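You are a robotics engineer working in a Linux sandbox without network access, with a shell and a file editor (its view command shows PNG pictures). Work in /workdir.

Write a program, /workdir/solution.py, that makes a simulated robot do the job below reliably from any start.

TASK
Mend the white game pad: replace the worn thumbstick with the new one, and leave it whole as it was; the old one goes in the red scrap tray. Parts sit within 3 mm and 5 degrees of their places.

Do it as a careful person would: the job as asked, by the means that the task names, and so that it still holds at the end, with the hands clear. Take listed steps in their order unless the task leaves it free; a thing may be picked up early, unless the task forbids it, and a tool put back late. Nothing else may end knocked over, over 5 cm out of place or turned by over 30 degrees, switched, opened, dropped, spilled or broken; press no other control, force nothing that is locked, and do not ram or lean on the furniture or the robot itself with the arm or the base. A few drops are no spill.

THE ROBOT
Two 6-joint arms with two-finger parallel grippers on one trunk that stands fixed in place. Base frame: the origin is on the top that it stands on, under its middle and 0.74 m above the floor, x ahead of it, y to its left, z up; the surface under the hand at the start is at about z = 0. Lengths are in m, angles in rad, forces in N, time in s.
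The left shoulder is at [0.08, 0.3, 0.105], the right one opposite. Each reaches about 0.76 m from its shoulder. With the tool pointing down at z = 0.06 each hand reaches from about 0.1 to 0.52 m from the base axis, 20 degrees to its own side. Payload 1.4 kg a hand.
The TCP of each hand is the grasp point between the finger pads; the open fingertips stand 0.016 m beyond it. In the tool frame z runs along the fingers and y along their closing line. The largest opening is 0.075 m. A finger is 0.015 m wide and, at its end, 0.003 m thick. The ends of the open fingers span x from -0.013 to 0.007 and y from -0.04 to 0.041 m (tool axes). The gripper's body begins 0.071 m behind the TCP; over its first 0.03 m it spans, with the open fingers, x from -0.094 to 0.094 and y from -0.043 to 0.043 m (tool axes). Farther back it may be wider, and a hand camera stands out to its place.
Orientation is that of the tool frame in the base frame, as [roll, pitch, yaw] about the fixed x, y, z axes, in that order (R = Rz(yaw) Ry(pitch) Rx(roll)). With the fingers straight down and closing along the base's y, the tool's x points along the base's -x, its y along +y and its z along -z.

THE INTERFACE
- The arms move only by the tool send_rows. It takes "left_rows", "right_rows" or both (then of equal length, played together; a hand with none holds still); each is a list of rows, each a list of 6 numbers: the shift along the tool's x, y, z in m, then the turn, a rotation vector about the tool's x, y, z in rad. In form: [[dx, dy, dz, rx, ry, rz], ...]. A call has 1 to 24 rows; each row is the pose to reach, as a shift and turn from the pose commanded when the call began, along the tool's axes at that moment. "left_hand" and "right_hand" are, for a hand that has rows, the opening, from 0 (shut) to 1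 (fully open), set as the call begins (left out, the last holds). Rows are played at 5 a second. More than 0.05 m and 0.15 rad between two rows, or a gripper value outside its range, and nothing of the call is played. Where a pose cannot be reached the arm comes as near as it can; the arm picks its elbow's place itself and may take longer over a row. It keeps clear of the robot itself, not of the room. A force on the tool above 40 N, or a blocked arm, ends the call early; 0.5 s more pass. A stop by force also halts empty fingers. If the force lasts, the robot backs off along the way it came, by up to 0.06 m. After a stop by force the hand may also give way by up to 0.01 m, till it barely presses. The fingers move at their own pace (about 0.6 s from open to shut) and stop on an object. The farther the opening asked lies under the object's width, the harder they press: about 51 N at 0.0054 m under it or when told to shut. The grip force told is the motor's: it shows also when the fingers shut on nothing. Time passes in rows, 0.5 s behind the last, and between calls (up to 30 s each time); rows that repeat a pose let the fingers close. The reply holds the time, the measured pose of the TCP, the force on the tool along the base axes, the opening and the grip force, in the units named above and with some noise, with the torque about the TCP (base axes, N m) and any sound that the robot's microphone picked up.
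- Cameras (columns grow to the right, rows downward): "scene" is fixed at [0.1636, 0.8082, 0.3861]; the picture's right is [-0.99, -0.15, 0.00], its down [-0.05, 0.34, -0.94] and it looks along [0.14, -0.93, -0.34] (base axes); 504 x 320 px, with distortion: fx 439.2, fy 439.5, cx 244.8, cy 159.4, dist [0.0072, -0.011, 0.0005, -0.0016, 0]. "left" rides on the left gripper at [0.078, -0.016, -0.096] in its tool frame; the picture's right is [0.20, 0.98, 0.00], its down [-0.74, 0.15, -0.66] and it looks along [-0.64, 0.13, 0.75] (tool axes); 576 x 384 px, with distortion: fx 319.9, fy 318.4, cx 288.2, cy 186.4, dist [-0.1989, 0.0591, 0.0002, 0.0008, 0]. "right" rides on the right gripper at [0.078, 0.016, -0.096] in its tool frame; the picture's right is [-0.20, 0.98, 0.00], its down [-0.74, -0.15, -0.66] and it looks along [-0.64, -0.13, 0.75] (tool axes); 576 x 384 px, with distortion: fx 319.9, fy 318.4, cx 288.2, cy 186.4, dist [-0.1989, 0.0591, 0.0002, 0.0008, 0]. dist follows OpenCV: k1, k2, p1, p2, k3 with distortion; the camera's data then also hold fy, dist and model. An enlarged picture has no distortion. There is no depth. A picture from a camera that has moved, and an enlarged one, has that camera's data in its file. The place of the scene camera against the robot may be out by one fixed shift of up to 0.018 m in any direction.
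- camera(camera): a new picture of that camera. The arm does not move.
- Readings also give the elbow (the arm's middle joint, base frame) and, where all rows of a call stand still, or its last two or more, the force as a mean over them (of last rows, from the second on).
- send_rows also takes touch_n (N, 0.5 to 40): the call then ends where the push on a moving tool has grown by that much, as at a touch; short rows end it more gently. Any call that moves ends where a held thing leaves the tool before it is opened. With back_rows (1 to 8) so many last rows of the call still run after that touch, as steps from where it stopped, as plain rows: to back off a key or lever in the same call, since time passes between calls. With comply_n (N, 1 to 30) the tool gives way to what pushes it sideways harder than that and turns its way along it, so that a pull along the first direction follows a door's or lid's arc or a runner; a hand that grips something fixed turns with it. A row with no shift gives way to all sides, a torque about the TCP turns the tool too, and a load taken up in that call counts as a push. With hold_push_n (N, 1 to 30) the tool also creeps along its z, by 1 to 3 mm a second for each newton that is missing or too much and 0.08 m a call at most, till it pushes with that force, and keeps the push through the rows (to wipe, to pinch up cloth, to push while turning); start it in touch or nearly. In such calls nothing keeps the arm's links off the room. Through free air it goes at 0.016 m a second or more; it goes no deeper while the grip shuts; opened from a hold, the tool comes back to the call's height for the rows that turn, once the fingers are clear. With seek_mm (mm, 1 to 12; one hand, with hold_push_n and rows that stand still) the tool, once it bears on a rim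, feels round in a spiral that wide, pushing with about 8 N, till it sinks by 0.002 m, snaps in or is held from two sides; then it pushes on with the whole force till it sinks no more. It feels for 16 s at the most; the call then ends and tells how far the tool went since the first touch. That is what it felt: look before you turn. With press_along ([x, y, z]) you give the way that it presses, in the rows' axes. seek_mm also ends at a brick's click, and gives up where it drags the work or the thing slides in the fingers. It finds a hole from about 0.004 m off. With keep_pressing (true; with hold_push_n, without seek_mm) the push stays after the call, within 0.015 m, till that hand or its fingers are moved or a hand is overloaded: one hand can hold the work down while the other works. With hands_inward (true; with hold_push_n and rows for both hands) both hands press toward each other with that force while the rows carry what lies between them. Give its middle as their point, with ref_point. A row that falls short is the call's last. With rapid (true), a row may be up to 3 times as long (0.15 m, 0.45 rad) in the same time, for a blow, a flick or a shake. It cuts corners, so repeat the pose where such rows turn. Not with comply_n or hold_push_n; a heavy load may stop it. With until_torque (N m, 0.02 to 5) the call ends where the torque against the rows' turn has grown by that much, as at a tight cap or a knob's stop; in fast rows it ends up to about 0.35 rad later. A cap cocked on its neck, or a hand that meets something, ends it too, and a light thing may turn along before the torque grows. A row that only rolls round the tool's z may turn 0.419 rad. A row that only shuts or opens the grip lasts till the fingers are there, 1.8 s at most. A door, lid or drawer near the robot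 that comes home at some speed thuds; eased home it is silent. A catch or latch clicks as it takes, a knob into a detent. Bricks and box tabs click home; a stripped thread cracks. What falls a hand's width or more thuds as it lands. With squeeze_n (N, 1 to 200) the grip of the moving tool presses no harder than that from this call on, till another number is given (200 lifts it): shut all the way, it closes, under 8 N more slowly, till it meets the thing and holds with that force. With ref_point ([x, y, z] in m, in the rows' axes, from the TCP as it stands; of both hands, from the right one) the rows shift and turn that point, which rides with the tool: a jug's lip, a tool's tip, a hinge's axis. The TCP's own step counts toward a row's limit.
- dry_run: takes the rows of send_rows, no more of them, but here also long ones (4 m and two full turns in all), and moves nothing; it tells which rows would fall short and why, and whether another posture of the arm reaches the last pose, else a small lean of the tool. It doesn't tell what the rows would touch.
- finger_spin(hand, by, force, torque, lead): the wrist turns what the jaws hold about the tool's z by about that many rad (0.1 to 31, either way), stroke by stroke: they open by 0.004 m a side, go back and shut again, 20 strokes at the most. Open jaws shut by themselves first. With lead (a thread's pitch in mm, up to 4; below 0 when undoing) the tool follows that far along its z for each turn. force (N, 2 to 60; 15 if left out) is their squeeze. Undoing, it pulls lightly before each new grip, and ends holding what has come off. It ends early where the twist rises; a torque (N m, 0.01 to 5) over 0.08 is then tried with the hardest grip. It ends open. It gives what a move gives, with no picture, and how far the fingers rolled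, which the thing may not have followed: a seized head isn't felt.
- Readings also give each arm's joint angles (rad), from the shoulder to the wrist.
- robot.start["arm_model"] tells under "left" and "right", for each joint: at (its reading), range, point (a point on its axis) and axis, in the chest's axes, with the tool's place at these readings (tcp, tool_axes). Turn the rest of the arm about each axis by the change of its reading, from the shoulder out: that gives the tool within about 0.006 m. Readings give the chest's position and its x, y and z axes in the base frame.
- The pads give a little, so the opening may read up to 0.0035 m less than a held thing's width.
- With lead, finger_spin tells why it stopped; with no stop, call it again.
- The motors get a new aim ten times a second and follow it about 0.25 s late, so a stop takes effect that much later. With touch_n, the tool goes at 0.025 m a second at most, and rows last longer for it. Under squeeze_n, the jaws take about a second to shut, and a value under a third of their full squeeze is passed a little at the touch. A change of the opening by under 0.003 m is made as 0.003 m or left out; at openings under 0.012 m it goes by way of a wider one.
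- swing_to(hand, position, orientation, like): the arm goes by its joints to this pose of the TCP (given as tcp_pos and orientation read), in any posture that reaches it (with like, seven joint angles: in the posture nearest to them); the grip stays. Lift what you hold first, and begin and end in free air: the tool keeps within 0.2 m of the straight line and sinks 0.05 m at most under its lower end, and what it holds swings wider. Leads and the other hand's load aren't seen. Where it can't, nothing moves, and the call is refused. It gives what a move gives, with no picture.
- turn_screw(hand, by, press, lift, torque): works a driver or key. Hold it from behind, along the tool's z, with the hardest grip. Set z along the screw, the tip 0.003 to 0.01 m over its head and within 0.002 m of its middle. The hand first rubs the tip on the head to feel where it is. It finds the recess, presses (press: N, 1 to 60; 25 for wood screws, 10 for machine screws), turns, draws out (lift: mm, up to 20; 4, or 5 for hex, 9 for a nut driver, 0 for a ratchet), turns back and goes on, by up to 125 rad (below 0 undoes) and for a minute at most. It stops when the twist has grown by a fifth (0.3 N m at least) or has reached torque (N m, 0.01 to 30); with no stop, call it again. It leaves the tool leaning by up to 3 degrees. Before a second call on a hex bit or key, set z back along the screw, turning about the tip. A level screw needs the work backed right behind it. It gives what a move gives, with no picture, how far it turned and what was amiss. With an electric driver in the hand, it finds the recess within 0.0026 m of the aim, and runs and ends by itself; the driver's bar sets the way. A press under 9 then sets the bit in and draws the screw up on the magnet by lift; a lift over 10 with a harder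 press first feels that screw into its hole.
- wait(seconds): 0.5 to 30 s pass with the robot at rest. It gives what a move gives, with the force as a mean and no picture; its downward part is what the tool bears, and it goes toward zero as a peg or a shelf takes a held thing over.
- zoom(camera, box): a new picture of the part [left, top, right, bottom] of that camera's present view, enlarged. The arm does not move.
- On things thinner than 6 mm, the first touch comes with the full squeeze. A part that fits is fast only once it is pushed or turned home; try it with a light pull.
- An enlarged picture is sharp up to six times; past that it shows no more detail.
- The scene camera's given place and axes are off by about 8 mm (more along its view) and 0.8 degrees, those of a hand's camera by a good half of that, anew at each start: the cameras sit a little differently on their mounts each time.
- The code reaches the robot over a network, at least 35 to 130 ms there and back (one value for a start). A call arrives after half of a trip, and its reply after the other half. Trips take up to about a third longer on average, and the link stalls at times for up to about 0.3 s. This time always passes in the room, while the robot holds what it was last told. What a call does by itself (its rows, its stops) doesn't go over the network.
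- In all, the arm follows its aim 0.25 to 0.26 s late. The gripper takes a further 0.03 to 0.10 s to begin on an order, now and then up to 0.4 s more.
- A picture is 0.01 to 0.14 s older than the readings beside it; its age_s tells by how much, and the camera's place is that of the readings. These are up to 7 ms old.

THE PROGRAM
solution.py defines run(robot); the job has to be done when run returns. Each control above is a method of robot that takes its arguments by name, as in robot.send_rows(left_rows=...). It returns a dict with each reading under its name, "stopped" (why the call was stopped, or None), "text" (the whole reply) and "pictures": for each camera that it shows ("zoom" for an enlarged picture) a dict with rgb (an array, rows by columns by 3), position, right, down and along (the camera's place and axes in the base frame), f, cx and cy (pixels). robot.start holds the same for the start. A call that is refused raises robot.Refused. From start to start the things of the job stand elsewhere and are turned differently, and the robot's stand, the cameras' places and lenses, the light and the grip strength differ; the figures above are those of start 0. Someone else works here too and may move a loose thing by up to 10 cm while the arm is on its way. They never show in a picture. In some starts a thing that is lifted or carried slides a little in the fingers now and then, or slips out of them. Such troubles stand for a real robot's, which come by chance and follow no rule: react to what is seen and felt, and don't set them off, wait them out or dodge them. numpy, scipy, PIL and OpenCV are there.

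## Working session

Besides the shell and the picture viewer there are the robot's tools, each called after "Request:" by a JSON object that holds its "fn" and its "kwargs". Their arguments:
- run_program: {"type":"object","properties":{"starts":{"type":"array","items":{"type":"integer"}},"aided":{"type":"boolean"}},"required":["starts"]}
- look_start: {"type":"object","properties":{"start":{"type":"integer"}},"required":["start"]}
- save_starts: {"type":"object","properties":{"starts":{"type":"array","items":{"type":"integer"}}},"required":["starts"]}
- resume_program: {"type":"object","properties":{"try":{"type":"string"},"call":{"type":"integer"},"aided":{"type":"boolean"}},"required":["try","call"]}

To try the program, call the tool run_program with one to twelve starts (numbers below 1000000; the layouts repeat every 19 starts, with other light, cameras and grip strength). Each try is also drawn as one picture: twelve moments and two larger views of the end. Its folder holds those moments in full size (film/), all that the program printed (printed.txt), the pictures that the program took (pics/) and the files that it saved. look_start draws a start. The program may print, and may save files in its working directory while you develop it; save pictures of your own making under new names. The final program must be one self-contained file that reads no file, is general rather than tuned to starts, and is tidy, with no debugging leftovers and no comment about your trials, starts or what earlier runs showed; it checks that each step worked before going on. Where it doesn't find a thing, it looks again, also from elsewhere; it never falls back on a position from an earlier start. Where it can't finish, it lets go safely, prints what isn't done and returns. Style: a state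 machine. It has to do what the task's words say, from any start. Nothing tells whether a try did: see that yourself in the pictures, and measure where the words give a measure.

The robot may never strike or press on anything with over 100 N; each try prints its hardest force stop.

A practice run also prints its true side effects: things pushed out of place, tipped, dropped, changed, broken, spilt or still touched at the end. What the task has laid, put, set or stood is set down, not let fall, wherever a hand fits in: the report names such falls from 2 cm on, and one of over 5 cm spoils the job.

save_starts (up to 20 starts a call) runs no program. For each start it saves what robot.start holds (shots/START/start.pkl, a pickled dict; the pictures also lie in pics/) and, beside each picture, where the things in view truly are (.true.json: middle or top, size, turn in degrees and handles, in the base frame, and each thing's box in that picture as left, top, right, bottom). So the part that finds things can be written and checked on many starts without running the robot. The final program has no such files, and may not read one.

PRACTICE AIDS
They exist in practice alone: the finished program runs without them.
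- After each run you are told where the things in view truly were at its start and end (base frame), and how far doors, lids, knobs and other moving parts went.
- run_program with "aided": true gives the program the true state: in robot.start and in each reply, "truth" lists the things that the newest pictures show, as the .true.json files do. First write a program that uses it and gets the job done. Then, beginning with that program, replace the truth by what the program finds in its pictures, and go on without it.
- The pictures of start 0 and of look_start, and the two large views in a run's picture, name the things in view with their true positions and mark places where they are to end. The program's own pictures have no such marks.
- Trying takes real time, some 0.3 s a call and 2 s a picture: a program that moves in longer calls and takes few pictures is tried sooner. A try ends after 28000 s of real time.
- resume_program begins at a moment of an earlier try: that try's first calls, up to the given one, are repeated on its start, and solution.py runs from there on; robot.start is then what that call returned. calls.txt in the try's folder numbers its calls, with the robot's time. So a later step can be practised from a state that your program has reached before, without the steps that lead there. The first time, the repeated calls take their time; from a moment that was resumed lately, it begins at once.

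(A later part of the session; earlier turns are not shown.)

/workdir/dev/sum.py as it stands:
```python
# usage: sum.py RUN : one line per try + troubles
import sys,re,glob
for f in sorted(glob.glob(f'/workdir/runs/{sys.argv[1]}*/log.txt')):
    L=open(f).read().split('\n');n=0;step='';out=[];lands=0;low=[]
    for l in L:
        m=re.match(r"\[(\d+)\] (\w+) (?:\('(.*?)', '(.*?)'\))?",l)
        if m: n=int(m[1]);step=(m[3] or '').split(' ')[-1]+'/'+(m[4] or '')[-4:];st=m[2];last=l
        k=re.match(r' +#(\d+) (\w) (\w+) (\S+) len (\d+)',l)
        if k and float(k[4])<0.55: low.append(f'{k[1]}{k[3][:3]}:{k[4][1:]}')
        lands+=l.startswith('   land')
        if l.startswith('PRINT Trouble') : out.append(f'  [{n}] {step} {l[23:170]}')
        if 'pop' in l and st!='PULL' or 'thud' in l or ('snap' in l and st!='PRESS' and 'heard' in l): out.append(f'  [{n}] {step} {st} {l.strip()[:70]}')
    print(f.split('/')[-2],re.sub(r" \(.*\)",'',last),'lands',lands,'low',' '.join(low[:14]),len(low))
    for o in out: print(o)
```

Request:
{"fn": "run_program", "kwargs": {"starts": [90,91,92,93,94,95,96,97,98,99,100,101]}}

```text
start 90: the program ran to its end; ended at 938 s after 571 calls; force stops 0; side effects: none; picture: runs/076_start90/film.png
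truly, at the start (base frame, m): game pad body middle [0.341, 0.176, 0.029], turned -110.0 degrees; thumbstick middle [0.337, -0.082, 0.027], turned 136.0 degrees; thumbstick middle [0.346, 0.146, 0.041], turned -110.0 degrees; stick bracket middle [0.359, 0.169, 0.029], turned -110.0 degrees; face plate middle [0.362, 0.168, 0.033], turned -110.0 degrees; direction cross middle [0.388, 0.213, 0.051], turned -110.0 degrees; button disc middle [0.353, 0.117, 0.052], turned -110.0 degrees; worn thumbstick middle [0.364, 0.195, 0.041], turned -110.0 degrees; red scrap tray middle [0.355, -0.19, 0.019], turned -90.0 degrees; beige work mat middle [0.355, 0.065, 0.003], turned -90.0 degrees; black video plug middle [0.399, 0.55, 0.006], turned 180.0 degrees; black video plug middle [0.361, 0.55, 0.006], turned -180.0 degrees; white usb plug middle [0.436, 0.55, 0.006], turned -180.0 degrees; yellow network plug middle [0.324, 0.548, 0.007], turned 180.0 degrees; white usb plug middle [0.474, 0.55, 0.006], turned 180.0 degrees; yellow network plug middle [0.286, 0.548, 0.007], turned -180.0 degrees
truly, at the end (base frame, m): game pad body middle [0.329, 0.179, 0.029], turned -109.0 degrees; thumbstick middle [0.352, 0.198, 0.041], turned 161.0 degrees; thumbstick middle [0.336, 0.149, 0.041], turned -109.0 degrees; stick bracket middle [0.348, 0.172, 0.029], turned -109.0 degrees; face plate middle [0.351, 0.171, 0.034], turned -109.0 degrees; direction cross middle [0.376, 0.217, 0.051], turned -108.0 degrees; button disc middle [0.343, 0.12, 0.052], turned -109.0 degrees; worn thumbstick middle [0.356, -0.189, 0.031], turned -91.0 degrees; red scrap tray top [0.355, -0.189, 0.01], turned -90.0 degrees; red scrap tray middle [0.355, -0.189, 0.019], turned -90.0 degrees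; yellow network plug middle [0.324, 0.548, 0.007], turned 180.0 degrees; yellow network plug middle [0.286, 0.548, 0.007], turned -180.0 degrees; black video plug middle [0.361, 0.55, 0.006], turned -180.0 degrees; green audio plug middle [0.249, 0.548, 0.006], turned 180.0 degrees; black video plug middle [0.399, 0.55, 0.006], turned 180.0 degrees; green audio plug middle [0.211, 0.548, 0.006], turned -180.0 degrees
Done: new thumbstick aside
Done: game pad to the work place
Done: direction cross aside
Done: button disc aside
Done: face plate aside
Done: lock cap aside
Done: stick bracket aside
Done: sound thumbstick checked
Done: worn thumbstick into the tray
Done: new thumbstick onto its seat
Done: sound thumbstick checked
Done: stick bracket onto its seat
Done: sound thumbstick checked
Done: new thumbstick checked
Done: lock cap onto its seat
Done: face plate onto its seat
Done: direction cross onto its seat
Done: button disc onto its seat
Done: game pad back to its place
The game pad is mended.

start 91: the program ran to its end; ended at 864 s after 562 calls; force stops 0; side effects: none; picture: runs/076_start91/film.png
truly, at the start (base frame, m): game pad body middle [0.356, 0.108, 0.029], turned -76.0 degrees; thumbstick middle [0.225, -0.045, 0.027], turned -90.0 degrees; thumbstick middle [0.377, 0.087, 0.041], turned -76.0 degrees; face plate middle [0.377, 0.114, 0.033], turned -76.0 degrees; direction cross middle [0.374, 0.165, 0.051], turned -76.0 degrees; button disc middle [0.399, 0.066, 0.052], turned -76.0 degrees; worn thumbstick middle [0.364, 0.137, 0.041], turned -76.0 degrees; red scrap tray top [0.305, -0.14, 0.01], turned -90.0 degrees; red scrap tray middle [0.305, -0.14, 0.019], turned -90.0 degrees; beige work mat middle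 [0.305, 0.115, 0.003], turned -90.0 degrees; game pad leaflet middle [0.618, 0.059, 0.133], turned -77.0 degrees; white usb plug middle [0.424, 0.6, 0.006], turned 180.0 degrees; blue usb plug middle [0.461, 0.6, 0.006], turned -180.0 degrees; blue usb plug middle [0.499, 0.6, 0.006], turned 180.0 degrees
truly, at the end (base frame, m): game pad body middle [0.35, 0.109, 0.029], turned -77.0 degrees; thumbstick middle [0.359, 0.137, 0.041], turned -77.0 degrees; thumbstick middle [0.37, 0.087, 0.041], turned -77.0 degrees; stick bracket middle [0.369, 0.113, 0.029], turned -76.0 degrees; face plate middle [0.372, 0.114, 0.033], turned -78.0 degrees; direction cross middle [0.369, 0.166, 0.051], turned -76.0 degrees; button disc middle [0.392, 0.066, 0.052], turned -78.0 degrees; worn thumbstick middle [0.306, -0.142, 0.031], turned 1.0 degrees; red scrap tray top [0.305, -0.14, 0.01], turned -90.0 degrees; red scrap tray middle [0.305, -0.14, 0.019], turned -90.0 degrees; beige work mat middle [0.305, 0.115, 0.003], turned -90.0 degrees; white usb plug middle [0.424, 0.6, 0.006], turned 180.0 degrees; blue usb plug middle [0.461, 0.6, 0.006], turned -180.0 degrees; blue usb plug middle [0.499, 0.6, 0.006], turned 180.0 degrees; game pad leaflet middle [0.618, 0.059, 0.133], turned -77.0 degrees; blue usb lead middle [0.48, 0.722, 0.003]
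Done: new thumbstick aside
Done: game pad to the work place
Done: direction cross aside
Done: button disc aside
Done: face plate aside
Done: lock cap aside
Done: stick bracket aside
Done: sound thumbstick checked
Done: worn thumbstick into the tray
Done: new thumbstick onto its seat
Done: sound thumbstick checked
Done: stick bracket onto its seat
Done: sound thumbstick checked
Done: new thumbstick checked
Done: lock cap onto its seat
Done: face plate onto its seat
Done: direction cross onto its seat
Done: button disc onto its seat
Done: game pad back to its place
The game pad is mended.

start 92: the program ran to its end; ended at 980 s after 590 calls; force stops 0; side effects: none; picture: runs/076_start92/film.png
truly, at the start (base frame, m): game pad body middle [0.296, 0.197, 0.029], turned -118.0 degrees; thumbstick middle [0.286, -0.074, 0.027], turned -169.0 degrees; thumbstick middle [0.298, 0.167, 0.041], turned -118.0 degrees; face plate middle [0.316, 0.187, 0.033], turned -118.0 degrees; direction cross middle [0.348, 0.228, 0.051], turned -118.0 degrees; worn thumbstick middle [0.322, 0.213, 0.041], turned -118.0 degrees; red scrap tray middle [0.305, -0.19, 0.019], turned -90.0 degrees; beige work mat middle [0.305, 0.065, 0.003], turned -90.0 degrees; white usb plug middle [0.386, 0.55, 0.006], turned -180.0 degrees; white usb plug middle [0.424, 0.55, 0.006], turned 180.0 degrees; black video plug middle [0.349, 0.55, 0.006], turned 180.0 degrees; blue usb plug middle [0.461, 0.55, 0.006], turned -180.0 degrees; black video plug middle [0.311, 0.55, 0.006], turned -180.0 degrees; blue usb plug middle [0.499, 0.55, 0.006], turned 180.0 degrees; yellow network plug middle [0.274, 0.548, 0.007], turned 180.0 degrees; yellow network plug middle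 [0.236, 0.548, 0.007], turned -180.0 degrees
truly, at the end (base frame, m): game pad body middle [0.287, 0.197, 0.029], turned -117.0 degrees; thumbstick middle [0.312, 0.213, 0.041], turned -117.0 degrees; thumbstick middle [0.289, 0.166, 0.041], turned -117.0 degrees; stick bracket middle [0.304, 0.187, 0.029], turned -117.0 degrees; face plate middle [0.307, 0.187, 0.033], turned -117.0 degrees; direction cross middle [0.338, 0.228, 0.051], turned -117.0 degrees; button disc middle [0.292, 0.137, 0.052], turned -117.0 degrees; worn thumbstick middle [0.302, -0.188, 0.031], turned -94.0 degrees; red scrap tray top [0.305, -0.189, 0.01], turned -90.0 degrees; red scrap tray middle [0.305, -0.189, 0.019], turned -90.0 degrees; black video plug middle [0.311, 0.55, 0.006], turned -180.0 degrees; black video plug middle [0.349, 0.55, 0.006], turned 180.0 degrees; yellow network plug middle [0.274, 0.548, 0.007], turned 180.0 degrees; white usb plug middle [0.386, 0.55, 0.006], turned -180.0 degrees; yellow network plug middle [0.236, 0.548, 0.007], turned -180.0 degrees; white usb plug middle [0.424, 0.55, 0.006], turned 180.0 degrees
Done: new thumbstick aside
Done: game pad to the work place
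Done: direction cross aside
Done: button disc aside
Done: face plate aside
Done: lock cap aside
Done: stick bracket aside
Done: sound thumbstick checked
Done: worn thumbstick into the tray
Done: new thumbstick onto its seat
Done: sound thumbstick checked
Done: stick bracket onto its seat
Done: sound thumbstick checked
Done: new thumbstick checked
Done: lock cap onto its seat
Done: face plate onto its seat
Done: direction cross onto its seat
Done: button disc onto its seat
Done: game pad back to its place
The game pad is mended.

start 93: the program ran to its end; ended at 833 s after 551 calls; force stops 0; side effects: none; picture: runs/076_start93/film.png
truly, at the start (base frame, m): game pad body middle [0.305, 0.192, 0.029], turned -119.0 degrees; thumbstick middle [0.225, -0.095, 0.027], turned -90.0 degrees; thumbstick middle [0.306, 0.162, 0.041], turned -119.0 degrees; face plate middle [0.325, 0.181, 0.033], turned -119.0 degrees; direction cross middle [0.357, 0.221, 0.051], turned -119.0 degrees; button disc middle [0.308, 0.132, 0.052], turned -119.0 degrees; worn thumbstick middle [0.331, 0.207, 0.041], turned -119.0 degrees; red scrap tray top [0.305, -0.19, 0.01], turned -90.0 degrees; red scrap tray middle [0.305, -0.19, 0.019], turned -90.0 degrees; beige work mat middle [0.305, 0.065, 0.003], turned -90.0 degrees; white usb plug middle [0.386, 0.55, 0.006], turned -180.0 degrees; white usb plug middle [0.424, 0.55, 0.006], turned 180.0 degrees; blue usb plug middle [0.461, 0.55, 0.006], turned -180.0 degrees; blue usb plug middle [0.499, 0.55, 0.006], turned 180.0 degrees; yellow network plug middle [0.236, 0.548, 0.007], turned -180.0 degrees; game pad leaflet middle [0.614, 0.022, 0.133], turned -100.0 degrees
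truly, at the end (base frame, m): game pad body middle [0.298, 0.189, 0.029], turned -119.0 degrees; thumbstick middle [0.324, 0.205, 0.041], turned -119.0 degrees; thumbstick middle [0.299, 0.159, 0.041], turned -119.0 degrees; stick bracket middle [0.316, 0.18, 0.029], turned -119.0 degrees; face plate middle [0.318, 0.179, 0.033], turned -119.0 degrees; direction cross middle [0.35, 0.219, 0.051], turned -119.0 degrees; button disc middle [0.301, 0.13, 0.052], turned -119.0 degrees; worn thumbstick middle [0.304, -0.192, 0.031], turned 1.0 degrees; red scrap tray top [0.305, -0.19, 0.01], turned -90.0 degrees; red scrap tray middle [0.305, -0.19, 0.019], turned -90.0 degrees; white usb plug middle [0.386, 0.55, 0.006], turned -180.0 degrees; white usb plug middle [0.424, 0.55, 0.006], turned 180.0 degrees; blue usb plug middle [0.461, 0.55, 0.006], turned -180.0 degrees; beige work mat middle [0.305, 0.065, 0.003], turned -90.0 degrees; blue usb plug middle [0.499, 0.55, 0.006], turned 180.0 degrees; black video lead middle [0.33, 0.671, 0.003]
Done: new thumbstick aside
Done: game pad to the work place
Done: direction cross aside
Done: button disc aside
Done: face plate aside
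Done: lock cap aside
Done: stick bracket aside
Done: sound thumbstick checked
Done: worn thumbstick into the tray
Done: new thumbstick onto its seat
Done: sound thumbstick checked
Done: stick bracket onto its seat
Done: sound thumbstick checked
Done: new thumbstick checked
Done: lock cap onto its seat
Done: face plate onto its seat
Done: direction cross onto its seat
Done: button disc onto its seat
Done: game pad back to its place
The game pad is mended.

start 94: the program ran to its end; ended at 819 s after 533 calls; force stops 0; side effects: none; picture: runs/076_start94/film.png
truly, at the start (base frame, m): game pad body middle [0.406, 0.095, 0.029], turned -109.0 degrees; thumbstick middle [0.413, 0.065, 0.041], turned -109.0 degrees; stick bracket middle [0.425, 0.089, 0.029], turned -109.0 degrees; face plate middle [0.428, 0.088, 0.033], turned -109.0 degrees; direction cross middle [0.453, 0.133, 0.051], turned -109.0 degrees; worn thumbstick middle [0.43, 0.115, 0.041], turned -109.0 degrees; red scrap tray top [0.355, -0.14, 0.01], turned -90.0 degrees; red scrap tray middle [0.355, -0.14, 0.019], turned -90.0 degrees; beige work mat middle [0.355, 0.115, 0.003], turned -90.0 degrees; black video plug middle [0.399, 0.6, 0.006], turned 180.0 degrees; black video plug middle [0.361, 0.6, 0.006], turned -180.0 degrees; white usb plug middle [0.436, 0.6, 0.006], turned -180.0 degrees; yellow network plug middle [0.324, 0.598, 0.007], turned 180.0 degrees; white usb plug middle [0.474, 0.6, 0.006], turned 180.0 degrees; blue usb plug middle [0.511, 0.6, 0.006], turned -180.0 degrees; yellow network plug middle [0.286, 0.598, 0.007], turned -180.0 degrees
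truly, at the end (base frame, m): game pad body middle [0.396, 0.089, 0.029], turned -110.0 degrees; thumbstick middle [0.42, 0.108, 0.041], turned -110.0 degrees; thumbstick middle [0.403, 0.059, 0.041], turned -110.0 degrees; stick bracket middle [0.415, 0.083, 0.029], turned -110.0 degrees; face plate middle [0.418, 0.081, 0.033], turned -110.0 degrees; direction cross middle [0.444, 0.126, 0.051], turned -109.0 degrees; button disc middle [0.409, 0.03, 0.052], turned -111.0 degrees; worn thumbstick middle [0.351, -0.143, 0.031], turned 1.0 degrees; red scrap tray top [0.355, -0.14, 0.01], turned -90.0 degrees; red scrap tray middle [0.355, -0.14, 0.019], turned -90.0 degrees; beige work mat middle [0.355, 0.115, 0.003], turned -90.0 degrees; yellow network plug middle [0.324, 0.598, 0.007], turned 180.0 degrees; black video plug middle [0.361, 0.6, 0.006], turned -180.0 degrees; yellow network plug middle [0.286, 0.598, 0.007], turned -180.0 degrees; black video plug middle [0.399, 0.6, 0.006], turned 180.0 degrees; green audio plug middle [0.249, 0.598, 0.006], turned 180.0 degrees
Done: new thumbstick aside
Done: game pad to the work place
Done: direction cross aside
Done: button disc aside
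Done: face plate aside
Done: lock cap aside
Done: stick bracket aside
Done: sound thumbstick checked
Done: worn thumbstick into the tray
Done: new thumbstick onto its seat
Done: sound thumbstick checked
Done: stick bracket onto its seat
Done: sound thumbstick checked
Done: new thumbstick checked
Done: lock cap onto its seat
Done: face plate onto its seat
Done: direction cross onto its seat
Done: button disc onto its seat
Done: game pad back to its place
The game pad is mended.

start 95: the program ran to its end; ended at 863 s after 555 calls; force stops 0; side effects: none; picture: runs/076_start95/film.png
truly, at the start (base frame, m): game pad body middle [0.262, 0.23, 0.029], turned -82.0 degrees; thumbstick middle [0.225, -0.045, 0.027], turned -90.0 degrees; thumbstick middle [0.281, 0.206, 0.041], turned -82.0 degrees; stick bracket middle [0.282, 0.233, 0.029], turned -82.0 degrees; face plate middle [0.285, 0.233, 0.033], turned -82.0 degrees; direction cross middle [0.287, 0.285, 0.051], turned -82.0 degrees; button disc middle [0.301, 0.184, 0.052], turned -82.0 degrees; worn thumbstick middle [0.274, 0.258, 0.041], turned -82.0 degrees; red scrap tray middle [0.305, -0.14, 0.019], turned -90.0 degrees; beige work mat middle [0.305, 0.115, 0.003], turned -90.0 degrees; game pad leaflet middle [0.589, 0.149, 0.133], turned -93.0 degrees; white usb plug middle [0.424, 0.6, 0.006], turned 180.0 degrees; blue usb plug middle [0.461, 0.6, 0.006], turned -180.0 degrees; blue usb plug middle [0.499, 0.6, 0.006], turned 180.0 degrees
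truly, at the end (base frame, m): game pad body middle [0.26, 0.225, 0.029], turned -82.0 degrees; thumbstick middle [0.272, 0.253, 0.041], turned -82.0 degrees; thumbstick middle [0.279, 0.201, 0.041], turned -82.0 degrees; stick bracket middle [0.28, 0.228, 0.029], turned -82.0 degrees; face plate middle [0.283, 0.228, 0.033], turned -82.0 degrees; direction cross middle [0.284, 0.28, 0.052], turned -81.0 degrees; button disc middle [0.299, 0.179, 0.052], turned -83.0 degrees; worn thumbstick middle [0.304, -0.14, 0.031], turned 0.0 degrees; red scrap tray middle [0.306, -0.139, 0.019], turned -90.0 degrees; beige work mat middle [0.306, 0.116, 0.003], turned -90.0 degrees; game pad leaflet middle [0.589, 0.149, 0.133], turned -93.0 degrees; white usb plug middle [0.424, 0.6, 0.006], turned 180.0 degrees; blue usb plug middle [0.461, 0.6, 0.006], turned -180.0 degrees; blue usb plug middle [0.499, 0.6, 0.006], turned 180.0 degrees; blue usb lead middle [0.48, 0.722, 0.003]
Done: new thumbstick aside
Done: game pad to the work place
Done: direction cross aside
Done: button disc aside
Done: face plate aside
Done: lock cap aside
Done: stick bracket aside
Done: sound thumbstick checked
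Done: worn thumbstick into the tray
Done: new thumbstick onto its seat
Done: sound thumbstick checked
Trouble in state 'carry': the stick bracket has slid to the very fingertips
Done: stick bracket aside
Done: sound thumbstick checked
Done: new thumbstick checked
Trouble in state 'fit': the left arm was stopped: stopped in row 9 (left hand): the held thing left the tool; the commanded pose is now the measured one
Done: stick bracket onto its seat
Done: sound thumbstick checked
Done: new thumbstick checked
Done: lock cap onto its seat
Done: face plate onto its seat
Done: direction cross onto its seat
Done: button disc onto its seat
Done: game pad back to its place
The game pad is mended.

start 96: the program ran to its end; ended at 895 s after 579 calls; force stops 0; side effects: none; picture: runs/076_start96/film.png
truly, at the start (base frame, m): game pad body middle [0.312, 0.154, 0.029], turned -68.0 degrees; face plate middle [0.333, 0.162, 0.033], turned -68.0 degrees; button disc middle [0.36, 0.119, 0.052], turned -68.0 degrees; red scrap tray top [0.355, -0.24, 0.01], turned -90.0 degrees; red scrap tray middle [0.355, -0.24, 0.019], turned -90.0 degrees; black video plug middle [0.399, 0.5, 0.006], turned 180.0 degrees; black video plug middle [0.361, 0.5, 0.006], turned -180.0 degrees; white usb plug middle [0.436, 0.5, 0.006], turned -180.0 degrees; yellow network plug middle [0.324, 0.498, 0.007], turned 180.0 degrees; white usb plug middle [0.474, 0.5, 0.006], turned 180.0 degrees; yellow network plug middle [0.286, 0.498, 0.007], turned -180.0 degrees; blue usb plug middle [0.511, 0.5, 0.006], turned -180.0 degrees; blue usb plug middle [0.549, 0.5, 0.006], turned 180.0 degrees; beige work mat middle [0.355, 0.015, 0.003], turned -90.0 degrees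; game pad leaflet middle [0.683, -0.1, 0.133], turned -89.0 degrees; black video lead middle [0.38, 0.621, 0.003]
truly, at the end (base frame, m): game pad body middle [0.308, 0.152, 0.029], turned -69.0 degrees; thumbstick middle [0.314, 0.182, 0.041], turned -69.0 degrees; thumbstick middle [0.332, 0.133, 0.041], turned -69.0 degrees; stick bracket middle [0.327, 0.16, 0.029], turned -70.0 degrees; face plate middle [0.33, 0.16, 0.033], turned -70.0 degrees; direction cross middle [0.32, 0.211, 0.051], turned -69.0 degrees; button disc middle [0.356, 0.115, 0.052], turned -70.0 degrees; worn thumbstick middle [0.354, -0.242, 0.031], turned 0.0 degrees; red scrap tray top [0.355, -0.24, 0.01], turned -90.0 degrees; red scrap tray middle [0.355, -0.24, 0.019], turned -90.0 degrees; yellow network plug middle [0.324, 0.498, 0.007], turned 180.0 degrees; black video plug middle [0.361, 0.5, 0.006], turned -180.0 degrees; yellow network plug middle [0.286, 0.498, 0.007], turned -180.0 degrees; black video plug middle [0.399, 0.5, 0.006], turned 180.0 degrees; white usb plug middle [0.436, 0.5, 0.006], turned -180.0 degrees; white usb plug middle [0.474, 0.5, 0.006], turned 180.0 degrees
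Done: new thumbstick aside
Done: game pad to the work place
Done: direction cross aside
Done: button disc aside
Done: face plate aside
Done: lock cap aside
Done: stick bracket aside
Done: sound thumbstick checked
Done: worn thumbstick into the tray
Done: new thumbstick onto its seat
Done: sound thumbstick checked
Done: stick bracket onto its seat
Done: sound thumbstick checked
Done: new thumbstick checked
Done: lock cap onto its seat
Done: face plate onto its seat
Done: direction cross onto its seat
Done: button disc onto its seat
Done: game pad back to its place
The game pad is mended.

start 97: the program ran to its end; ended at 874 s after 564 calls; force stops 0; side effects: none; picture: runs/076_start97/film.png
truly, at the start (base frame, m): game pad body middle [0.354, 0.169, 0.029], turned -81.0 degrees; thumbstick middle [0.225, -0.095, 0.027], turned -90.0 degrees; thumbstick middle [0.373, 0.146, 0.041], turned -81.0 degrees; stick bracket middle [0.374, 0.172, 0.029], turned -81.0 degrees; face plate middle [0.376, 0.172, 0.033], turned -81.0 degrees; direction cross middle [0.377, 0.224, 0.051], turned -81.0 degrees; button disc middle [0.393, 0.123, 0.052], turned -81.0 degrees; worn thumbstick middle [0.365, 0.197, 0.041], turned -81.0 degrees; red scrap tray top [0.305, -0.19, 0.01], turned -90.0 degrees; red scrap tray middle [0.305, -0.19, 0.019], turned -90.0 degrees; beige work mat middle [0.305, 0.065, 0.003], turned -90.0 degrees; white usb plug middle [0.386, 0.55, 0.006], turned -180.0 degrees; white usb plug middle [0.424, 0.55, 0.006], turned 180.0 degrees; black video plug middle [0.349, 0.55, 0.006], turned 180.0 degrees; blue usb plug middle [0.461, 0.55, 0.006], turned -180.0 degrees; black video plug middle [0.311, 0.55, 0.006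], turned -180.0 degrees
truly, at the end (base frame, m): game pad body middle [0.353, 0.169, 0.029], turned -83.0 degrees; thumbstick middle [0.366, 0.196, 0.041], turned -83.0 degrees; thumbstick middle [0.372, 0.145, 0.041], turned -83.0 degrees; stick bracket middle [0.373, 0.171, 0.029], turned -83.0 degrees; face plate middle [0.376, 0.171, 0.033], turned -83.0 degrees; direction cross middle [0.378, 0.223, 0.051], turned -83.0 degrees; button disc middle [0.391, 0.122, 0.052], turned -83.0 degrees; worn thumbstick middle [0.304, -0.191, 0.031], turned 1.0 degrees; red scrap tray top [0.305, -0.19, 0.01], turned -90.0 degrees; red scrap tray middle [0.305, -0.19, 0.019], turned -90.0 degrees; black video plug middle [0.311, 0.55, 0.006], turned -180.0 degrees; black video plug middle [0.349, 0.55, 0.006], turned 180.0 degrees; yellow network plug middle [0.274, 0.548, 0.007], turned 180.0 degrees; white usb plug middle [0.386, 0.55, 0.006], turned -180.0 degrees; yellow network plug middle [0.236, 0.548, 0.007], turned -180.0 degrees; white usb plug middle [0.424, 0.55, 0.006], turned 180.0 degrees
Done: new thumbstick aside
Done: game pad to the work place
Done: direction cross aside
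Done: button disc aside
Done: face plate aside
Done: lock cap aside
Done: stick bracket aside
Done: sound thumbstick checked
Done: worn thumbstick into the tray
Done: new thumbstick onto its seat
Done: sound thumbstick checked
Done: stick bracket onto its seat
Done: sound thumbstick checked
Done: new thumbstick checked
Done: lock cap onto its seat
Done: face plate onto its seat
Done: direction cross onto its seat
Done: button disc onto its seat
Done: game pad back to its place
The game pad is mended.

start 98: the program ran to its end; ended at 923 s after 575 calls; force stops 0; side effects: none; picture: runs/076_start98/film.png
truly, at the start (base frame, m): game pad body middle [0.301, 0.108, 0.029], turned -103.0 degrees; thumbstick middle [0.275, -0.145, 0.027], turned -90.0 degrees; thumbstick middle [0.311, 0.079, 0.041], turned -103.0 degrees; face plate middle [0.323, 0.103, 0.033], turned -103.0 degrees; direction cross middle [0.343, 0.15, 0.051], turned -103.0 degrees; button disc middle [0.321, 0.051, 0.052], turned -103.0 degrees; worn thumbstick middle [0.322, 0.13, 0.041], turned -103.0 degrees; red scrap tray top [0.355, -0.24, 0.01], turned -90.0 degrees; red scrap tray middle [0.355, -0.24, 0.019], turned -90.0 degrees; black video plug middle [0.399, 0.5, 0.006], turned 180.0 degrees; black video plug middle [0.361, 0.5, 0.006], turned -180.0 degrees; white usb plug middle [0.436, 0.5, 0.006], turned -180.0 degrees; yellow network plug middle [0.324, 0.498, 0.007], turned 180.0 degrees; white usb plug middle [0.474, 0.5, 0.006], turned 180.0 degrees; blue usb plug middle [0.511, 0.5, 0.006], turned -180.0 degrees; blue usb plug middle [0.549, 0.5, 0.006], turned 180.0 degrees
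truly, at the end (base frame, m): game pad body middle [0.299, 0.107, 0.029], turned -103.0 degrees; thumbstick middle [0.32, 0.129, 0.041], turned -103.0 degrees; thumbstick middle [0.308, 0.077, 0.041], turned -103.0 degrees; stick bracket middle [0.319, 0.103, 0.029], turned -103.0 degrees; face plate middle [0.321, 0.102, 0.033], turned -103.0 degrees; direction cross middle [0.341, 0.149, 0.051], turned -102.0 degrees; button disc middle [0.318, 0.05, 0.052], turned -103.0 degrees; worn thumbstick middle [0.357, -0.24, 0.031], turned 1.0 degrees; red scrap tray top [0.355, -0.24, 0.01], turned -90.0 degrees; red scrap tray middle [0.355, -0.24, 0.019], turned -90.0 degrees; yellow network plug middle [0.324, 0.498, 0.007], turned 180.0 degrees; black video plug middle [0.361, 0.5, 0.006], turned -180.0 degrees; black video plug middle [0.399, 0.5, 0.006], turned 180.0 degrees; white usb plug middle [0.436, 0.5, 0.006], turned -180.0 degrees; green audio plug middle [0.211, 0.498, 0.006], turned -180.0 degrees; white usb plug middle [0.474, 0.5, 0.006], turned 180.0 degrees
Done: new thumbstick aside
Done: game pad to the work place
Done: direction cross aside
Done: button disc aside
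Done: face plate aside
Done: lock cap aside
Done: stick bracket aside
Done: sound thumbstick checked
Done: worn thumbstick into the tray
Done: new thumbstick onto its seat
Done: sound thumbstick checked
Done: stick bracket onto its seat
Done: sound thumbstick checked
Done: new thumbstick checked
Done: lock cap onto its seat
Done: face plate onto its seat
Done: direction cross onto its seat
Done: button disc onto its seat
Done: game pad back to its place
The game pad is mended.

start 99: the program ran to its end; ended at 903 s after 604 calls; force stops 0; side effects: none; picture: runs/076_start99/film.png
truly, at the start (base frame, m): game pad body middle [0.404, 0.133, 0.029], turned -43.0 degrees; thumbstick middle [0.275, -0.145, 0.027], turned -90.0 degrees; thumbstick middle [0.433, 0.127, 0.041], turned -43.0 degrees; stick bracket middle [0.417, 0.148, 0.029], turned -43.0 degrees; face plate middle [0.419, 0.15, 0.033], turned -43.0 degrees; direction cross middle [0.387, 0.191, 0.051], turned -43.0 degrees; button disc middle [0.463, 0.122, 0.052], turned -43.0 degrees; worn thumbstick middle [0.395, 0.162, 0.041], turned -43.0 degrees; red scrap tray top [0.355, -0.24, 0.01], turned -90.0 degrees; red scrap tray middle [0.355, -0.24, 0.019], turned -90.0 degrees; black video plug middle [0.399, 0.5, 0.006], turned 180.0 degrees; black video plug middle [0.361, 0.5, 0.006], turned -180.0 degrees; white usb plug middle [0.436, 0.5, 0.006], turned -180.0 degrees; yellow network plug middle [0.324, 0.498, 0.007], turned 180.0 degrees; white usb plug middle [0.474, 0.5, 0.006], turned 180.0 degrees; blue usb plug middle [0.511, 0.5, 0.006], turned -180.0 degrees
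truly, at the end (base frame, m): game pad body middle [0.405, 0.129, 0.029], turned -44.0 degrees; thumbstick middle [0.397, 0.158, 0.041], turned -44.0 degrees; thumbstick middle [0.435, 0.122, 0.041], turned -44.0 degrees; stick bracket middle [0.42, 0.143, 0.029], turned -44.0 degrees; face plate middle [0.421, 0.145, 0.033], turned -44.0 degrees; direction cross middle [0.39, 0.187, 0.052], turned -44.0 degrees; button disc middle [0.464, 0.116, 0.052], turned -44.0 degrees; worn thumbstick middle [0.351, -0.238, 0.031], turned -94.0 degrees; red scrap tray top [0.355, -0.24, 0.01], turned -90.0 degrees; red scrap tray middle [0.355, -0.24, 0.019], turned -90.0 degrees; yellow network plug middle [0.324, 0.498, 0.007], turned 180.0 degrees; black video plug middle [0.361, 0.5, 0.006], turned -180.0 degrees; yellow network plug middle [0.286, 0.498, 0.007], turned -180.0 degrees; black video plug middle [0.399, 0.5, 0.006], turned 180.0 degrees; green audio plug middle [0.249, 0.498, 0.006], turned 180.0 degrees; white usb plug middle [0.436, 0.5, 0.006], turned -180.0 degrees
Done: new thumbstick aside
Done: game pad to the work place
Done: direction cross aside
Done: button disc aside
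Done: face plate aside
Done: lock cap aside
Done: stick bracket aside
Done: sound thumbstick checked
Done: worn thumbstick into the tray
Done: new thumbstick onto its seat
Done: sound thumbstick checked
Done: stick bracket onto its seat
Done: sound thumbstick checked
Done: new thumbstick checked
Done: lock cap onto its seat
Done: face plate onto its seat
Done: direction cross onto its seat
Done: button disc onto its seat
Done: game pad back to its place
The game pad is mended.

start 100: the program ran to its end; ended at 802 s after 555 calls; force stops 0; side effects: none; picture: runs/076_start100/film.png
truly, at the start (base frame, m): game pad body middle [0.387, 0.072, 0.029], turned -92.0 degrees; thumbstick middle [0.275, -0.045, 0.027], turned -90.0 degrees; thumbstick middle [0.402, 0.046, 0.041], turned -92.0 degrees; stick bracket middle [0.407, 0.072, 0.029], turned -92.0 degrees; face plate middle [0.41, 0.072, 0.033], turned -92.0 degrees; direction cross middle [0.42, 0.122, 0.051], turned -92.0 degrees; button disc middle [0.417, 0.02, 0.052], turned -92.0 degrees; worn thumbstick middle [0.403, 0.098, 0.041], turned -92.0 degrees; red scrap tray top [0.355, -0.14, 0.01], turned -90.0 degrees; red scrap tray middle [0.355, -0.14, 0.019], turned -90.0 degrees; beige work mat middle [0.355, 0.115, 0.003], turned -90.0 degrees; game pad leaflet middle [0.683, 0.144, 0.133], turned -87.0 degrees; black video plug middle [0.399, 0.6, 0.006], turned 180.0 degrees; white usb plug middle [0.436, 0.6, 0.006], turned -180.0 degrees; black video plug middle [0.361, 0.6, 0.006], turned -180.0 degrees; yellow network plug middle [0.324, 0.598, 0.007], turned 180.0 degrees
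truly, at the end (base frame, m): game pad body middle [0.384, 0.071, 0.029], turned -92.0 degrees; thumbstick middle [0.4, 0.096, 0.041], turned -92.0 degrees; thumbstick middle [0.399, 0.044, 0.041], turned -92.0 degrees; stick bracket middle [0.404, 0.07, 0.029], turned -93.0 degrees; face plate middle [0.406, 0.07, 0.033], turned -92.0 degrees; direction cross middle [0.417, 0.121, 0.051], turned -92.0 degrees; button disc middle [0.413, 0.019, 0.052], turned -92.0 degrees; worn thumbstick middle [0.359, -0.141, 0.031], turned 0.0 degrees; red scrap tray top [0.355, -0.14, 0.01], turned -90.0 degrees; red scrap tray middle [0.355, -0.14, 0.019], turned -90.0 degrees; beige work mat middle [0.355, 0.115, 0.003], turned -90.0 degrees; yellow network plug middle [0.286, 0.598, 0.007], turned -180.0 degrees; white usb plug middle [0.436, 0.6, 0.006], turned -180.0 degrees; white usb plug middle [0.474, 0.6, 0.006], turned 180.0 degrees; blue usb plug middle [0.511, 0.6, 0.006], turned -180.0 degrees; blue usb plug middle [0.549, 0.6, 0.006], turned 180.0 degrees
Done: new thumbstick aside
Done: game pad to the work place
Done: direction cross aside
Done: button disc aside
Done: face plate aside
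Done: lock cap aside
Done: stick bracket aside
Done: sound thumbstick checked
Done: worn thumbstick into the tray
Done: new thumbstick onto its seat
Done: sound thumbstick checked
Done: stick bracket onto its seat
Done: sound thumbstick checked
Done: new thumbstick checked
Done: lock cap onto its seat
Done: face plate onto its seat
Done: direction cross onto its seat
Done: button disc onto its seat
Done: game pad back to its place
The game pad is mended.

start 101: the program ran to its end; ended at 818 s after 534 calls; force stops 0; side effects: none; picture: runs/076_start101/film.png
truly, at the start (base frame, m): game pad body middle [0.256, 0.154, 0.029], turned -94.0 degrees; thumbstick middle [0.225, -0.095, 0.027], turned -90.0 degrees; thumbstick middle [0.27, 0.127, 0.041], turned -94.0 degrees; face plate middle [0.279, 0.152, 0.033], turned -94.0 degrees; direction cross middle [0.291, 0.203, 0.051], turned -94.0 degrees; button disc middle [0.285, 0.101, 0.052], turned -94.0 degrees; worn thumbstick middle [0.274, 0.179, 0.041], turned -94.0 degrees; red scrap tray middle [0.305, -0.19, 0.019], turned -90.0 degrees; game pad leaflet middle [0.592, 0.118, 0.133], turned -93.0 degrees; beige work mat middle [0.305, 0.065, 0.003], turned -90.0 degrees; white usb plug middle [0.386, 0.55, 0.006], turned -180.0 degrees; white usb plug middle [0.424, 0.55, 0.006], turned 180.0 degrees; black video plug middle [0.349, 0.55, 0.006], turned 180.0 degrees; blue usb plug middle [0.461, 0.55, 0.006], turned -180.0 degrees; black video plug middle [0.311, 0.55, 0.006], turned -180.0 degrees; blue usb plug middle [0.499, 0.55, 0.006], turned 180.0 degrees
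truly, at the end (base frame, m): game pad body middle [0.255, 0.152, 0.029], turned -95.0 degrees; thumbstick middle [0.273, 0.177, 0.041], turned -94.0 degrees; thumbstick middle [0.269, 0.125, 0.041], turned -95.0 degrees; stick bracket middle [0.275, 0.15, 0.029], turned -94.0 degrees; face plate middle [0.278, 0.15, 0.033], turned -95.0 degrees; direction cross middle [0.291, 0.201, 0.051], turned -94.0 degrees; button disc middle [0.283, 0.099, 0.052], turned -95.0 degrees; worn thumbstick middle [0.305, -0.19, 0.031], turned 2.0 degrees; red scrap tray top [0.305, -0.19, 0.01], turned -90.0 degrees; red scrap tray middle [0.305, -0.19, 0.019], turned -90.0 degrees; black video plug middle [0.349, 0.55, 0.006], turned 180.0 degrees; black video plug middle [0.311, 0.55, 0.006], turned -180.0 degrees; yellow network plug middle [0.274, 0.548, 0.007], turned 180.0 degrees; white usb plug middle [0.386, 0.55, 0.006], turned -180.0 degrees; yellow network plug middle [0.236, 0.548, 0.007], turned -180.0 degrees; white usb plug middle [0.424, 0.55, 0.006], turned 180.0 degrees
Done: new thumbstick aside
Done: game pad to the work place
Done: direction cross aside
Done: button disc aside
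Done: face plate aside
Done: lock cap aside
Done: stick bracket aside
Done: sound thumbstick checked
Done: worn thumbstick into the tray
Done: new thumbstick onto its seat
Done: sound thumbstick checked
Done: stick bracket onto its seat
Done: sound thumbstick checked
Done: new thumbstick checked
Done: lock cap onto its seat
Done: face plate onto its seat
Done: direction cross onto its seat
Done: button disc onto its seat
Done: game pad back to its place
The game pad is mended.
```

```bash
cd /workdir && python3 dev/sum.py 076
```

```text
076_start100 [552] FINISH  t=794 real=1165 lands 61 low  0
076_start101 [532] FINISH  t=810 real=1112 lands 63 low 435cro:.54 437cro:.52 2
076_start90 [568] FINISH  t=930 real=1296 lands 83 low  0
  [400] cap/seat RELEASE call 403 send_rows ['heard: snap'] None
  [529] disc/seat FIT call 539 send_rows ['heard: snap'] None
076_start91 [560] FINISH  t=858 real=1251 lands 93 low 17thu:.13 18thu:.21 19thu:.14 387cap:.02 387cap:.00 387cap:.00 6
  [536] disc/seat RELEASE call 537 send_rows ['heard: snap'] None
076_start92 [588] FINISH  t=971 real=1305 lands 84 low 15thu:.50 16thu:.16 17thu:.20 18thu:.19 52pad:.53 380cap:.02 380cap:.14 380cap:.00 470cro:.49 472cro:.51 474cro:.52 11
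076_start93 [548] FINISH  t=824 real=1149 lands 52 low 255thu:.18 379cap:.01 379cap:.00 379cap:.00 4
076_start94 [531] FINISH  t=812 real=1155 lands 56 low  0
  [368] cap/seat RELEASE call 371 send_rows ['heard: snap'] None
  [514] pad/lace GRASP call 518 send_rows ['heard: pop'] None
  [523] pad/lace SET_DOWN call 529 send_rows ['heard: snap'] None
076_start95 [553] FINISH  t=856 real=1232 lands 75 low  0
  [297] bracket/seat 'carry': the stick bracket has slid to the very fingertips
  [332] bracket/seat 'fit': the left arm was stopped: stopped in row 9 (left hand): the held thing left the tool; the commanded pose is now the measured one
  [377] cap/seat RELEASE call 380 send_rows ['heard: snap'] None
  [518] disc/seat PRESS call 528 send_rows ['heard: pop'] None
076_start96 [577] FINISH  t=889 real=1215 lands 72 low  0
076_start97 [562] FINISH  t=867 real=1199 lands 83 low 375cap:.00 375cap:.00 375cap:.00 3
  [521] disc/seat FIT call 534 send_rows ['heard: snap'] None
076_start98 [572] FINISH  t=914 real=1253 lands 69 low 401pla:.25 533dis:.53 533dis:.00 3
076_start99 [602] FINISH  t=898 real=1246 lands 86 low 414cap:.00 414cap:.00 414cap:.00 490cro:.53 4
  [415] cap/seat RELEASE call 418 send_rows ['heard: snap'] None
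  [565] disc/seat PRESS call 575 send_rows ['heard: pop'] None
```

```bash
cd /workdir && python3 dev/lg.py 076_start95 505 560 -v | cut -c1-170; python3 dev/lg.py 076_start94 505 560 -v | cut -c1-170
```

```text
076_start95
#509 l pad 0.83 len 39 d [-0.1 0.3 0. 0. 0. -0.1]
MEASURE [0.7 0.2 9.8 -0.2 -0.9 0.1]
from z 67.9
dip 12.9 z 57.2 [-4.8 1.7 3.7]
INHAND disc 0.68 [-0.1 -0. 0.1 -0.1 0.1 -0.1]
#512 l pad 0.83 len 40 d [-0.4 -0.3 -0.4 0. 0. 0.1]
MEASURE [-0.1 -0.2 -0.5 -0.5 0.6 -0.2]
[512] RELEASE t=799
strain left 0 [0.2 0.9 -1.5 0. 0.1 -0.1] [-6.6 4.9 -3.2]
grip (38.0,) w 37.4
[516] INSPECT t=805
#517 l pad 0.85 len 51 d [-1. 1.1 0.6 0. 0.1 0.1]
#518 l disc 0.81 len 100 d [-0.2 -0.2 0.1 -0.6 -0.7 -0.4]
OFF button disc [0.3 0.1 1.]
[518] PRESS t=805
grip (0,) w 0.0
land [-0.4 0.6 -0.4 0.1 0.2 -0.2] lead [-11. 22. 12. -22. -22. -17.]
#523 l pad 0.84 len 46 d [1.4 -1. 0.1 -0. -0.2 -0.1]
land [-1.5 -0.1 -2.5 0.2 -0.3 -0.2] lead [-11. 21. 17. -24. -20. -18.]
#525 l pad 0.84 len 46 d [-0.1 -0.2 0.1 0. -0. 0.1]
from z 71.8
dip 8.4 z 66.8 [-3.1 0.6 4.7]
call 527 send_rows ['heard: snap'] None
strain left -6 [0.2 0.4 1.1 0.1 0.2 -0.] [-6.9 4.2 4.3]
call 528 send_rows ['heard: pop'] None
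strain left 0.0 [0.2 -0.2 0.1 0. 0.4 0.] [2.4 -2.1 2.2]
call 529 send_rows ['heard: snap'] None
grip (38,) w 38.1
[531] INSPECT t=825
#532 l pad 0.81 len 49 d [-0.2 -0.6 -0. -0. 0.1 -0.]
#533 l disc 0.86 len 82 d [-0. -0.2 -0.7 -0.5 -0.6 -0.4]
OFF button disc [0.2 -0.7 0.9]
[533] NEXT t=825
PRINT Done: button disc onto its seat
[533] PLAN ('game pad', 'back to its place') t=825 real=1189
way left [325. 84. 0. -36. 0.] -> [281. 226. 0. -82. 0.] True
[533] FIND t=825
#535 l pad 0.80 len 84 d [1.1 0.7 2.1 0.3 0.2 0.2]
[535] GRASP t=828
land [-1.2 -0.2 -0.7 -0. -0.3 0.] lead [-11. 22. 18. -23. -21. -18.]
#537 l pad 0.70 len 78 d [0.2 -0.3 -1.5 0.3 -0.2 -0.]
land [0.6 0.7 1.7 -0.1 0.1 0.2] lead [-11. 21. 16. -21. -21. -17.]
#539 l pad 0.71 len 72 d [0. 0. -0.1 0. -0. 0.]
land [0.5 0.2 -0.9 -0.2 0. -0.1] lead [-11. 23. 16. -22. -23. -18.]
#541 l pad 0.70 len 76 d [-0. -0.2 0.2 0. 0. -0.]
grip (0, 45) w 57.8
[543] CARRY t=841
INHAND pad 0.71 [0. 0.3 0.1 0. 0. -0.]
[546] SET_DOWN t=846
from z 26.2
dip 8 z 25.1 [-5.8 1.4 14.9]
strain left 0 [-0.1 0.2 -1.1 -0. 0.1 0.2] [0.1 0.1 2.8]
grip (91.0,) w 74.8
#553 l pad 0.78 len 83 d [-1. -1.2 5.6 -0.4 0.1 -0.]
[553] NEXT t=856
PRINT Done: game pad back to its place
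[553] PLAN t=856 real=1232
[553] FINISH t=856
PRINT The game pad is mended.
076_start94
[510] INSPECT t=781
#511 l pad 0.80 len 51 d [-0.2 -0.6 0.1 -0. -0. -0.]
#512 l disc 0.85 len 82 d [0. -0.2 -0.4 -0.1 -0.2 -0.4]
OFF button disc [0.2 -0.4 0.4]
[512] NEXT t=781
PRINT Done: button disc onto its seat
[512] PLAN ('game pad', 'back to its place') t=781 real=1112
way left [323. 81. 0. -34. 0.] -> [421. 83. 0. -111. 0.] True
[512] FIND t=781
#514 l pad 0.78 len 86 d [0.4 -1.9 0.5 0.2 0.6 0.3]
[514] GRASP t=784
land [-1. -0.3 -0. 0.1 0.2 -0.1] lead [-14. 28. 5. -11. -19. -16.]
#516 l pad 0.69 len 83 d [-0.2 -1. -0.5 0.2 -0.1 0.1]
call 518 send_rows ['heard: pop'] None
grip (0, 45) w 57.7
[518] CARRY t=792
INHAND pad 0.71 [-0.1 0.1 -0. 0.1 0. -0.1]
[523] SET_DOWN t=800
from z 25.1
dip 8 z 21.3 [-4.6 4.5 2.]
strain left 0 [-1.1 -0.6 -0.2 0.1 0.2 0.2] [-1.1 1.1 -0.4]
call 529 send_rows ['heard: snap'] None
grip (91.0,) w 74.7
#531 l pad 0.76 len 86 d [-1.4 0.1 -0.6 0.3 -0.2 -0.1]
[531] NEXT t=812
PRINT Done: game pad back to its place
[531] PLAN t=812 real=1155
[531] FINISH t=812
PRINT The game pad is mended.
```

```bash
cd /workdir && ls runs/076_start95; cat dev/sum.py; grep -c "heard: pop" runs/0[4-7]*/log.txt | awk -F: '$2>4' ; grep -h "" runs/076_start95/printed.txt | tail -3
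```

```text
calls.txt
ck.pkl
film
film.png
go.pkl
log.txt
pics
printed.txt
rec.pkl
solution.py
# usage: sum.py RUN : one line per try + troubles
import sys,re,glob
for f in sorted(glob.glob(f'/workdir/runs/{sys.argv[1]}*/log.txt')):
    L=open(f).read().split('\n');n=0;step='';out=[];lands=0;low=[]
    for l in L:
        m=re.match(r"\[(\d+)\] (\w+) (?:\('(.*?)', '(.*?)'\))?",l)
        if m: n=int(m[1]);step=(m[3] or '').split(' ')[-1]+'/'+(m[4] or '')[-4:];st=m[2];last=l
        k=re.match(r' +#(\d+) (\w) (\w+) (\S+) len (\d+)',l)
        if k and float(k[4])<0.55: low.append(f'{k[1]}{k[3][:3]}:{k[4][1:]}')
        lands+=l.startswith('   land')
        if l.startswith('PRINT Trouble') : out.append(f'  [{n}] {step} {l[23:170]}')
        if 'pop' in l and st!='PULL' or 'thud' in l or ('snap' in l and st!='PRESS' and 'heard' in l): out.append(f'  [{n}] {step} {st} {l.strip()[:70]}')
    print(f.split('/')[-2],re.sub(r" \(.*\)",'',last),'lands',lands,'low',' '.join(low[:14]),len(low))
    for o in out: print(o)
runs/040_start25/log.txt:5
runs/040_start26/log.txt:5
runs/042_start49/log.txt:5
runs/042_start56/log.txt:5
runs/050_start43/log.txt:5
runs/057_start67/log.txt:5
runs/076_start94/log.txt:5
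runs/076_start95/log.txt:5
runs/076_start99/log.txt:5
Done: button disc onto its seat
Done: game pad back to its place
The game pad is mended.
```

```bash
cd /workdir && for r in 040 041 042 049 050 057 069; do python3 dev/sum.py $r | grep -B0 -i "^0\|pop" | grep -B1 pop | cut -c1-110; done; echo; for r in 040_start25 040_start26 042_start49 042_start56 050_start43 057_start67 076_start99; do echo $r; grep -n "heard\|FINISH" runs/$r/log.txt | tail -7 | sed 's/send_rows//; s/None//' | tr -s ' ' | tr '\n' ';'; echo; done
```

```text
--
  [415] disc/seat PRESS call 421 send_rows ['heard: pop'] None
--
--
  [411] disc/seat PRESS call 418 send_rows ['heard: pop'] None
040_start27 [447] FINISH  t=705 real=915 lands 62 low  0
  [66] disc/side GRASP call 69 send_rows ['heard: pop'] None
041_start49 [619] FINISH  t=976 real=1456 lands 112 low 10pad:.14 11pad:.15 12pad:.14 15pad:.49 16pad:.14 17pa
  [166] cap/side LIFT call 169 send_rows ['heard: pop'] None
--
  [410] plate/seat PRESS call 425 send_rows ['heard: pop'] None
--
--
  [510] disc/seat PRESS call 520 send_rows ['heard: pop'] None
--
  [507] disc/seat PRESS call 515 send_rows ['heard: pop'] None
050_start57 [172] GIVE_UP t=317 real=596 lands 12 low 172dis:.54 172dis:.33 172dis:.31 3
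  [73] disc/side GRASP call 81 send_rows ['heard: pop'] None
--
  [474] disc/seat PRESS call 483 send_rows ['heard: pop'] None

040_start25
386: call 305 ['heard: snap'] ;450: call 353 ['heard: snap'] ;503: call 391 ['heard: snap'] ;546: call 420 ['heard: snap'] ;548: call 421 ['heard: pop'] ;550: call 422 ['heard: snap'] ;577:[438] FINISH t=690 real=960;
040_start26
361: call 284 ['heard: snap'] ;428: call 333 ['heard: snap'] ;480: call 370 ['heard: snap'] ;541: call 417 ['heard: snap'] ;543: call 418 ['heard: pop'] ;545: call 419 ['heard: snap'] ;572:[435] FINISH t=679 real=930;
042_start49
396: call 362 ['heard: snap'] ;472: call 424 ['heard: snap'] ;474: call 425 ['heard: pop'] ;476: call 426 ['heard: snap'] ;524: call 466 ['heard: snap'] ;580: call 512 ['heard: snap'] ;609:[536] FINISH t=861 real=1156;
042_start56
409: call 370 ['heard: snap'] ;483: call 430 ['heard: snap'] ;531: call 470 ['heard: snap'] ;592: call 519 ['heard: snap'] ;594: call 520 ['heard: pop'] ;596: call 521 ['heard: snap'] ;626:[546] FINISH t=842 real=1137;
050_start43
431: call 373 ['heard: snap'] ;507: call 435 ['heard: snap'] ;557: call 477 ['heard: snap'] ;603: call 514 ['heard: snap'] ;605: call 515 ['heard: pop'] ;607: call 516 ['heard: snap'] ;634:[538] FINISH t=887 real=1195;
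057_start67
395: call 342 ['heard: snap'] ;458: call 392 ['heard: snap'] ;506: call 432 ['heard: snap'] ;566: call 482 ['heard: snap'] ;568: call 483 ['heard: pop'] ;570: call 484 ['heard: snap'] ;599:[508] FINISH t=860 real=1266;
076_start99
470: call 418 ['heard: snap'] ;543: call 477 ['heard: snap'] ;599: call 525 ['heard: snap'] ;657: call 574 ['heard: snap'] ;659: call 575 ['heard: pop'] ;661: call 576 ['heard: snap'] ;692:[602] FINISH t=898 real=1246;
```

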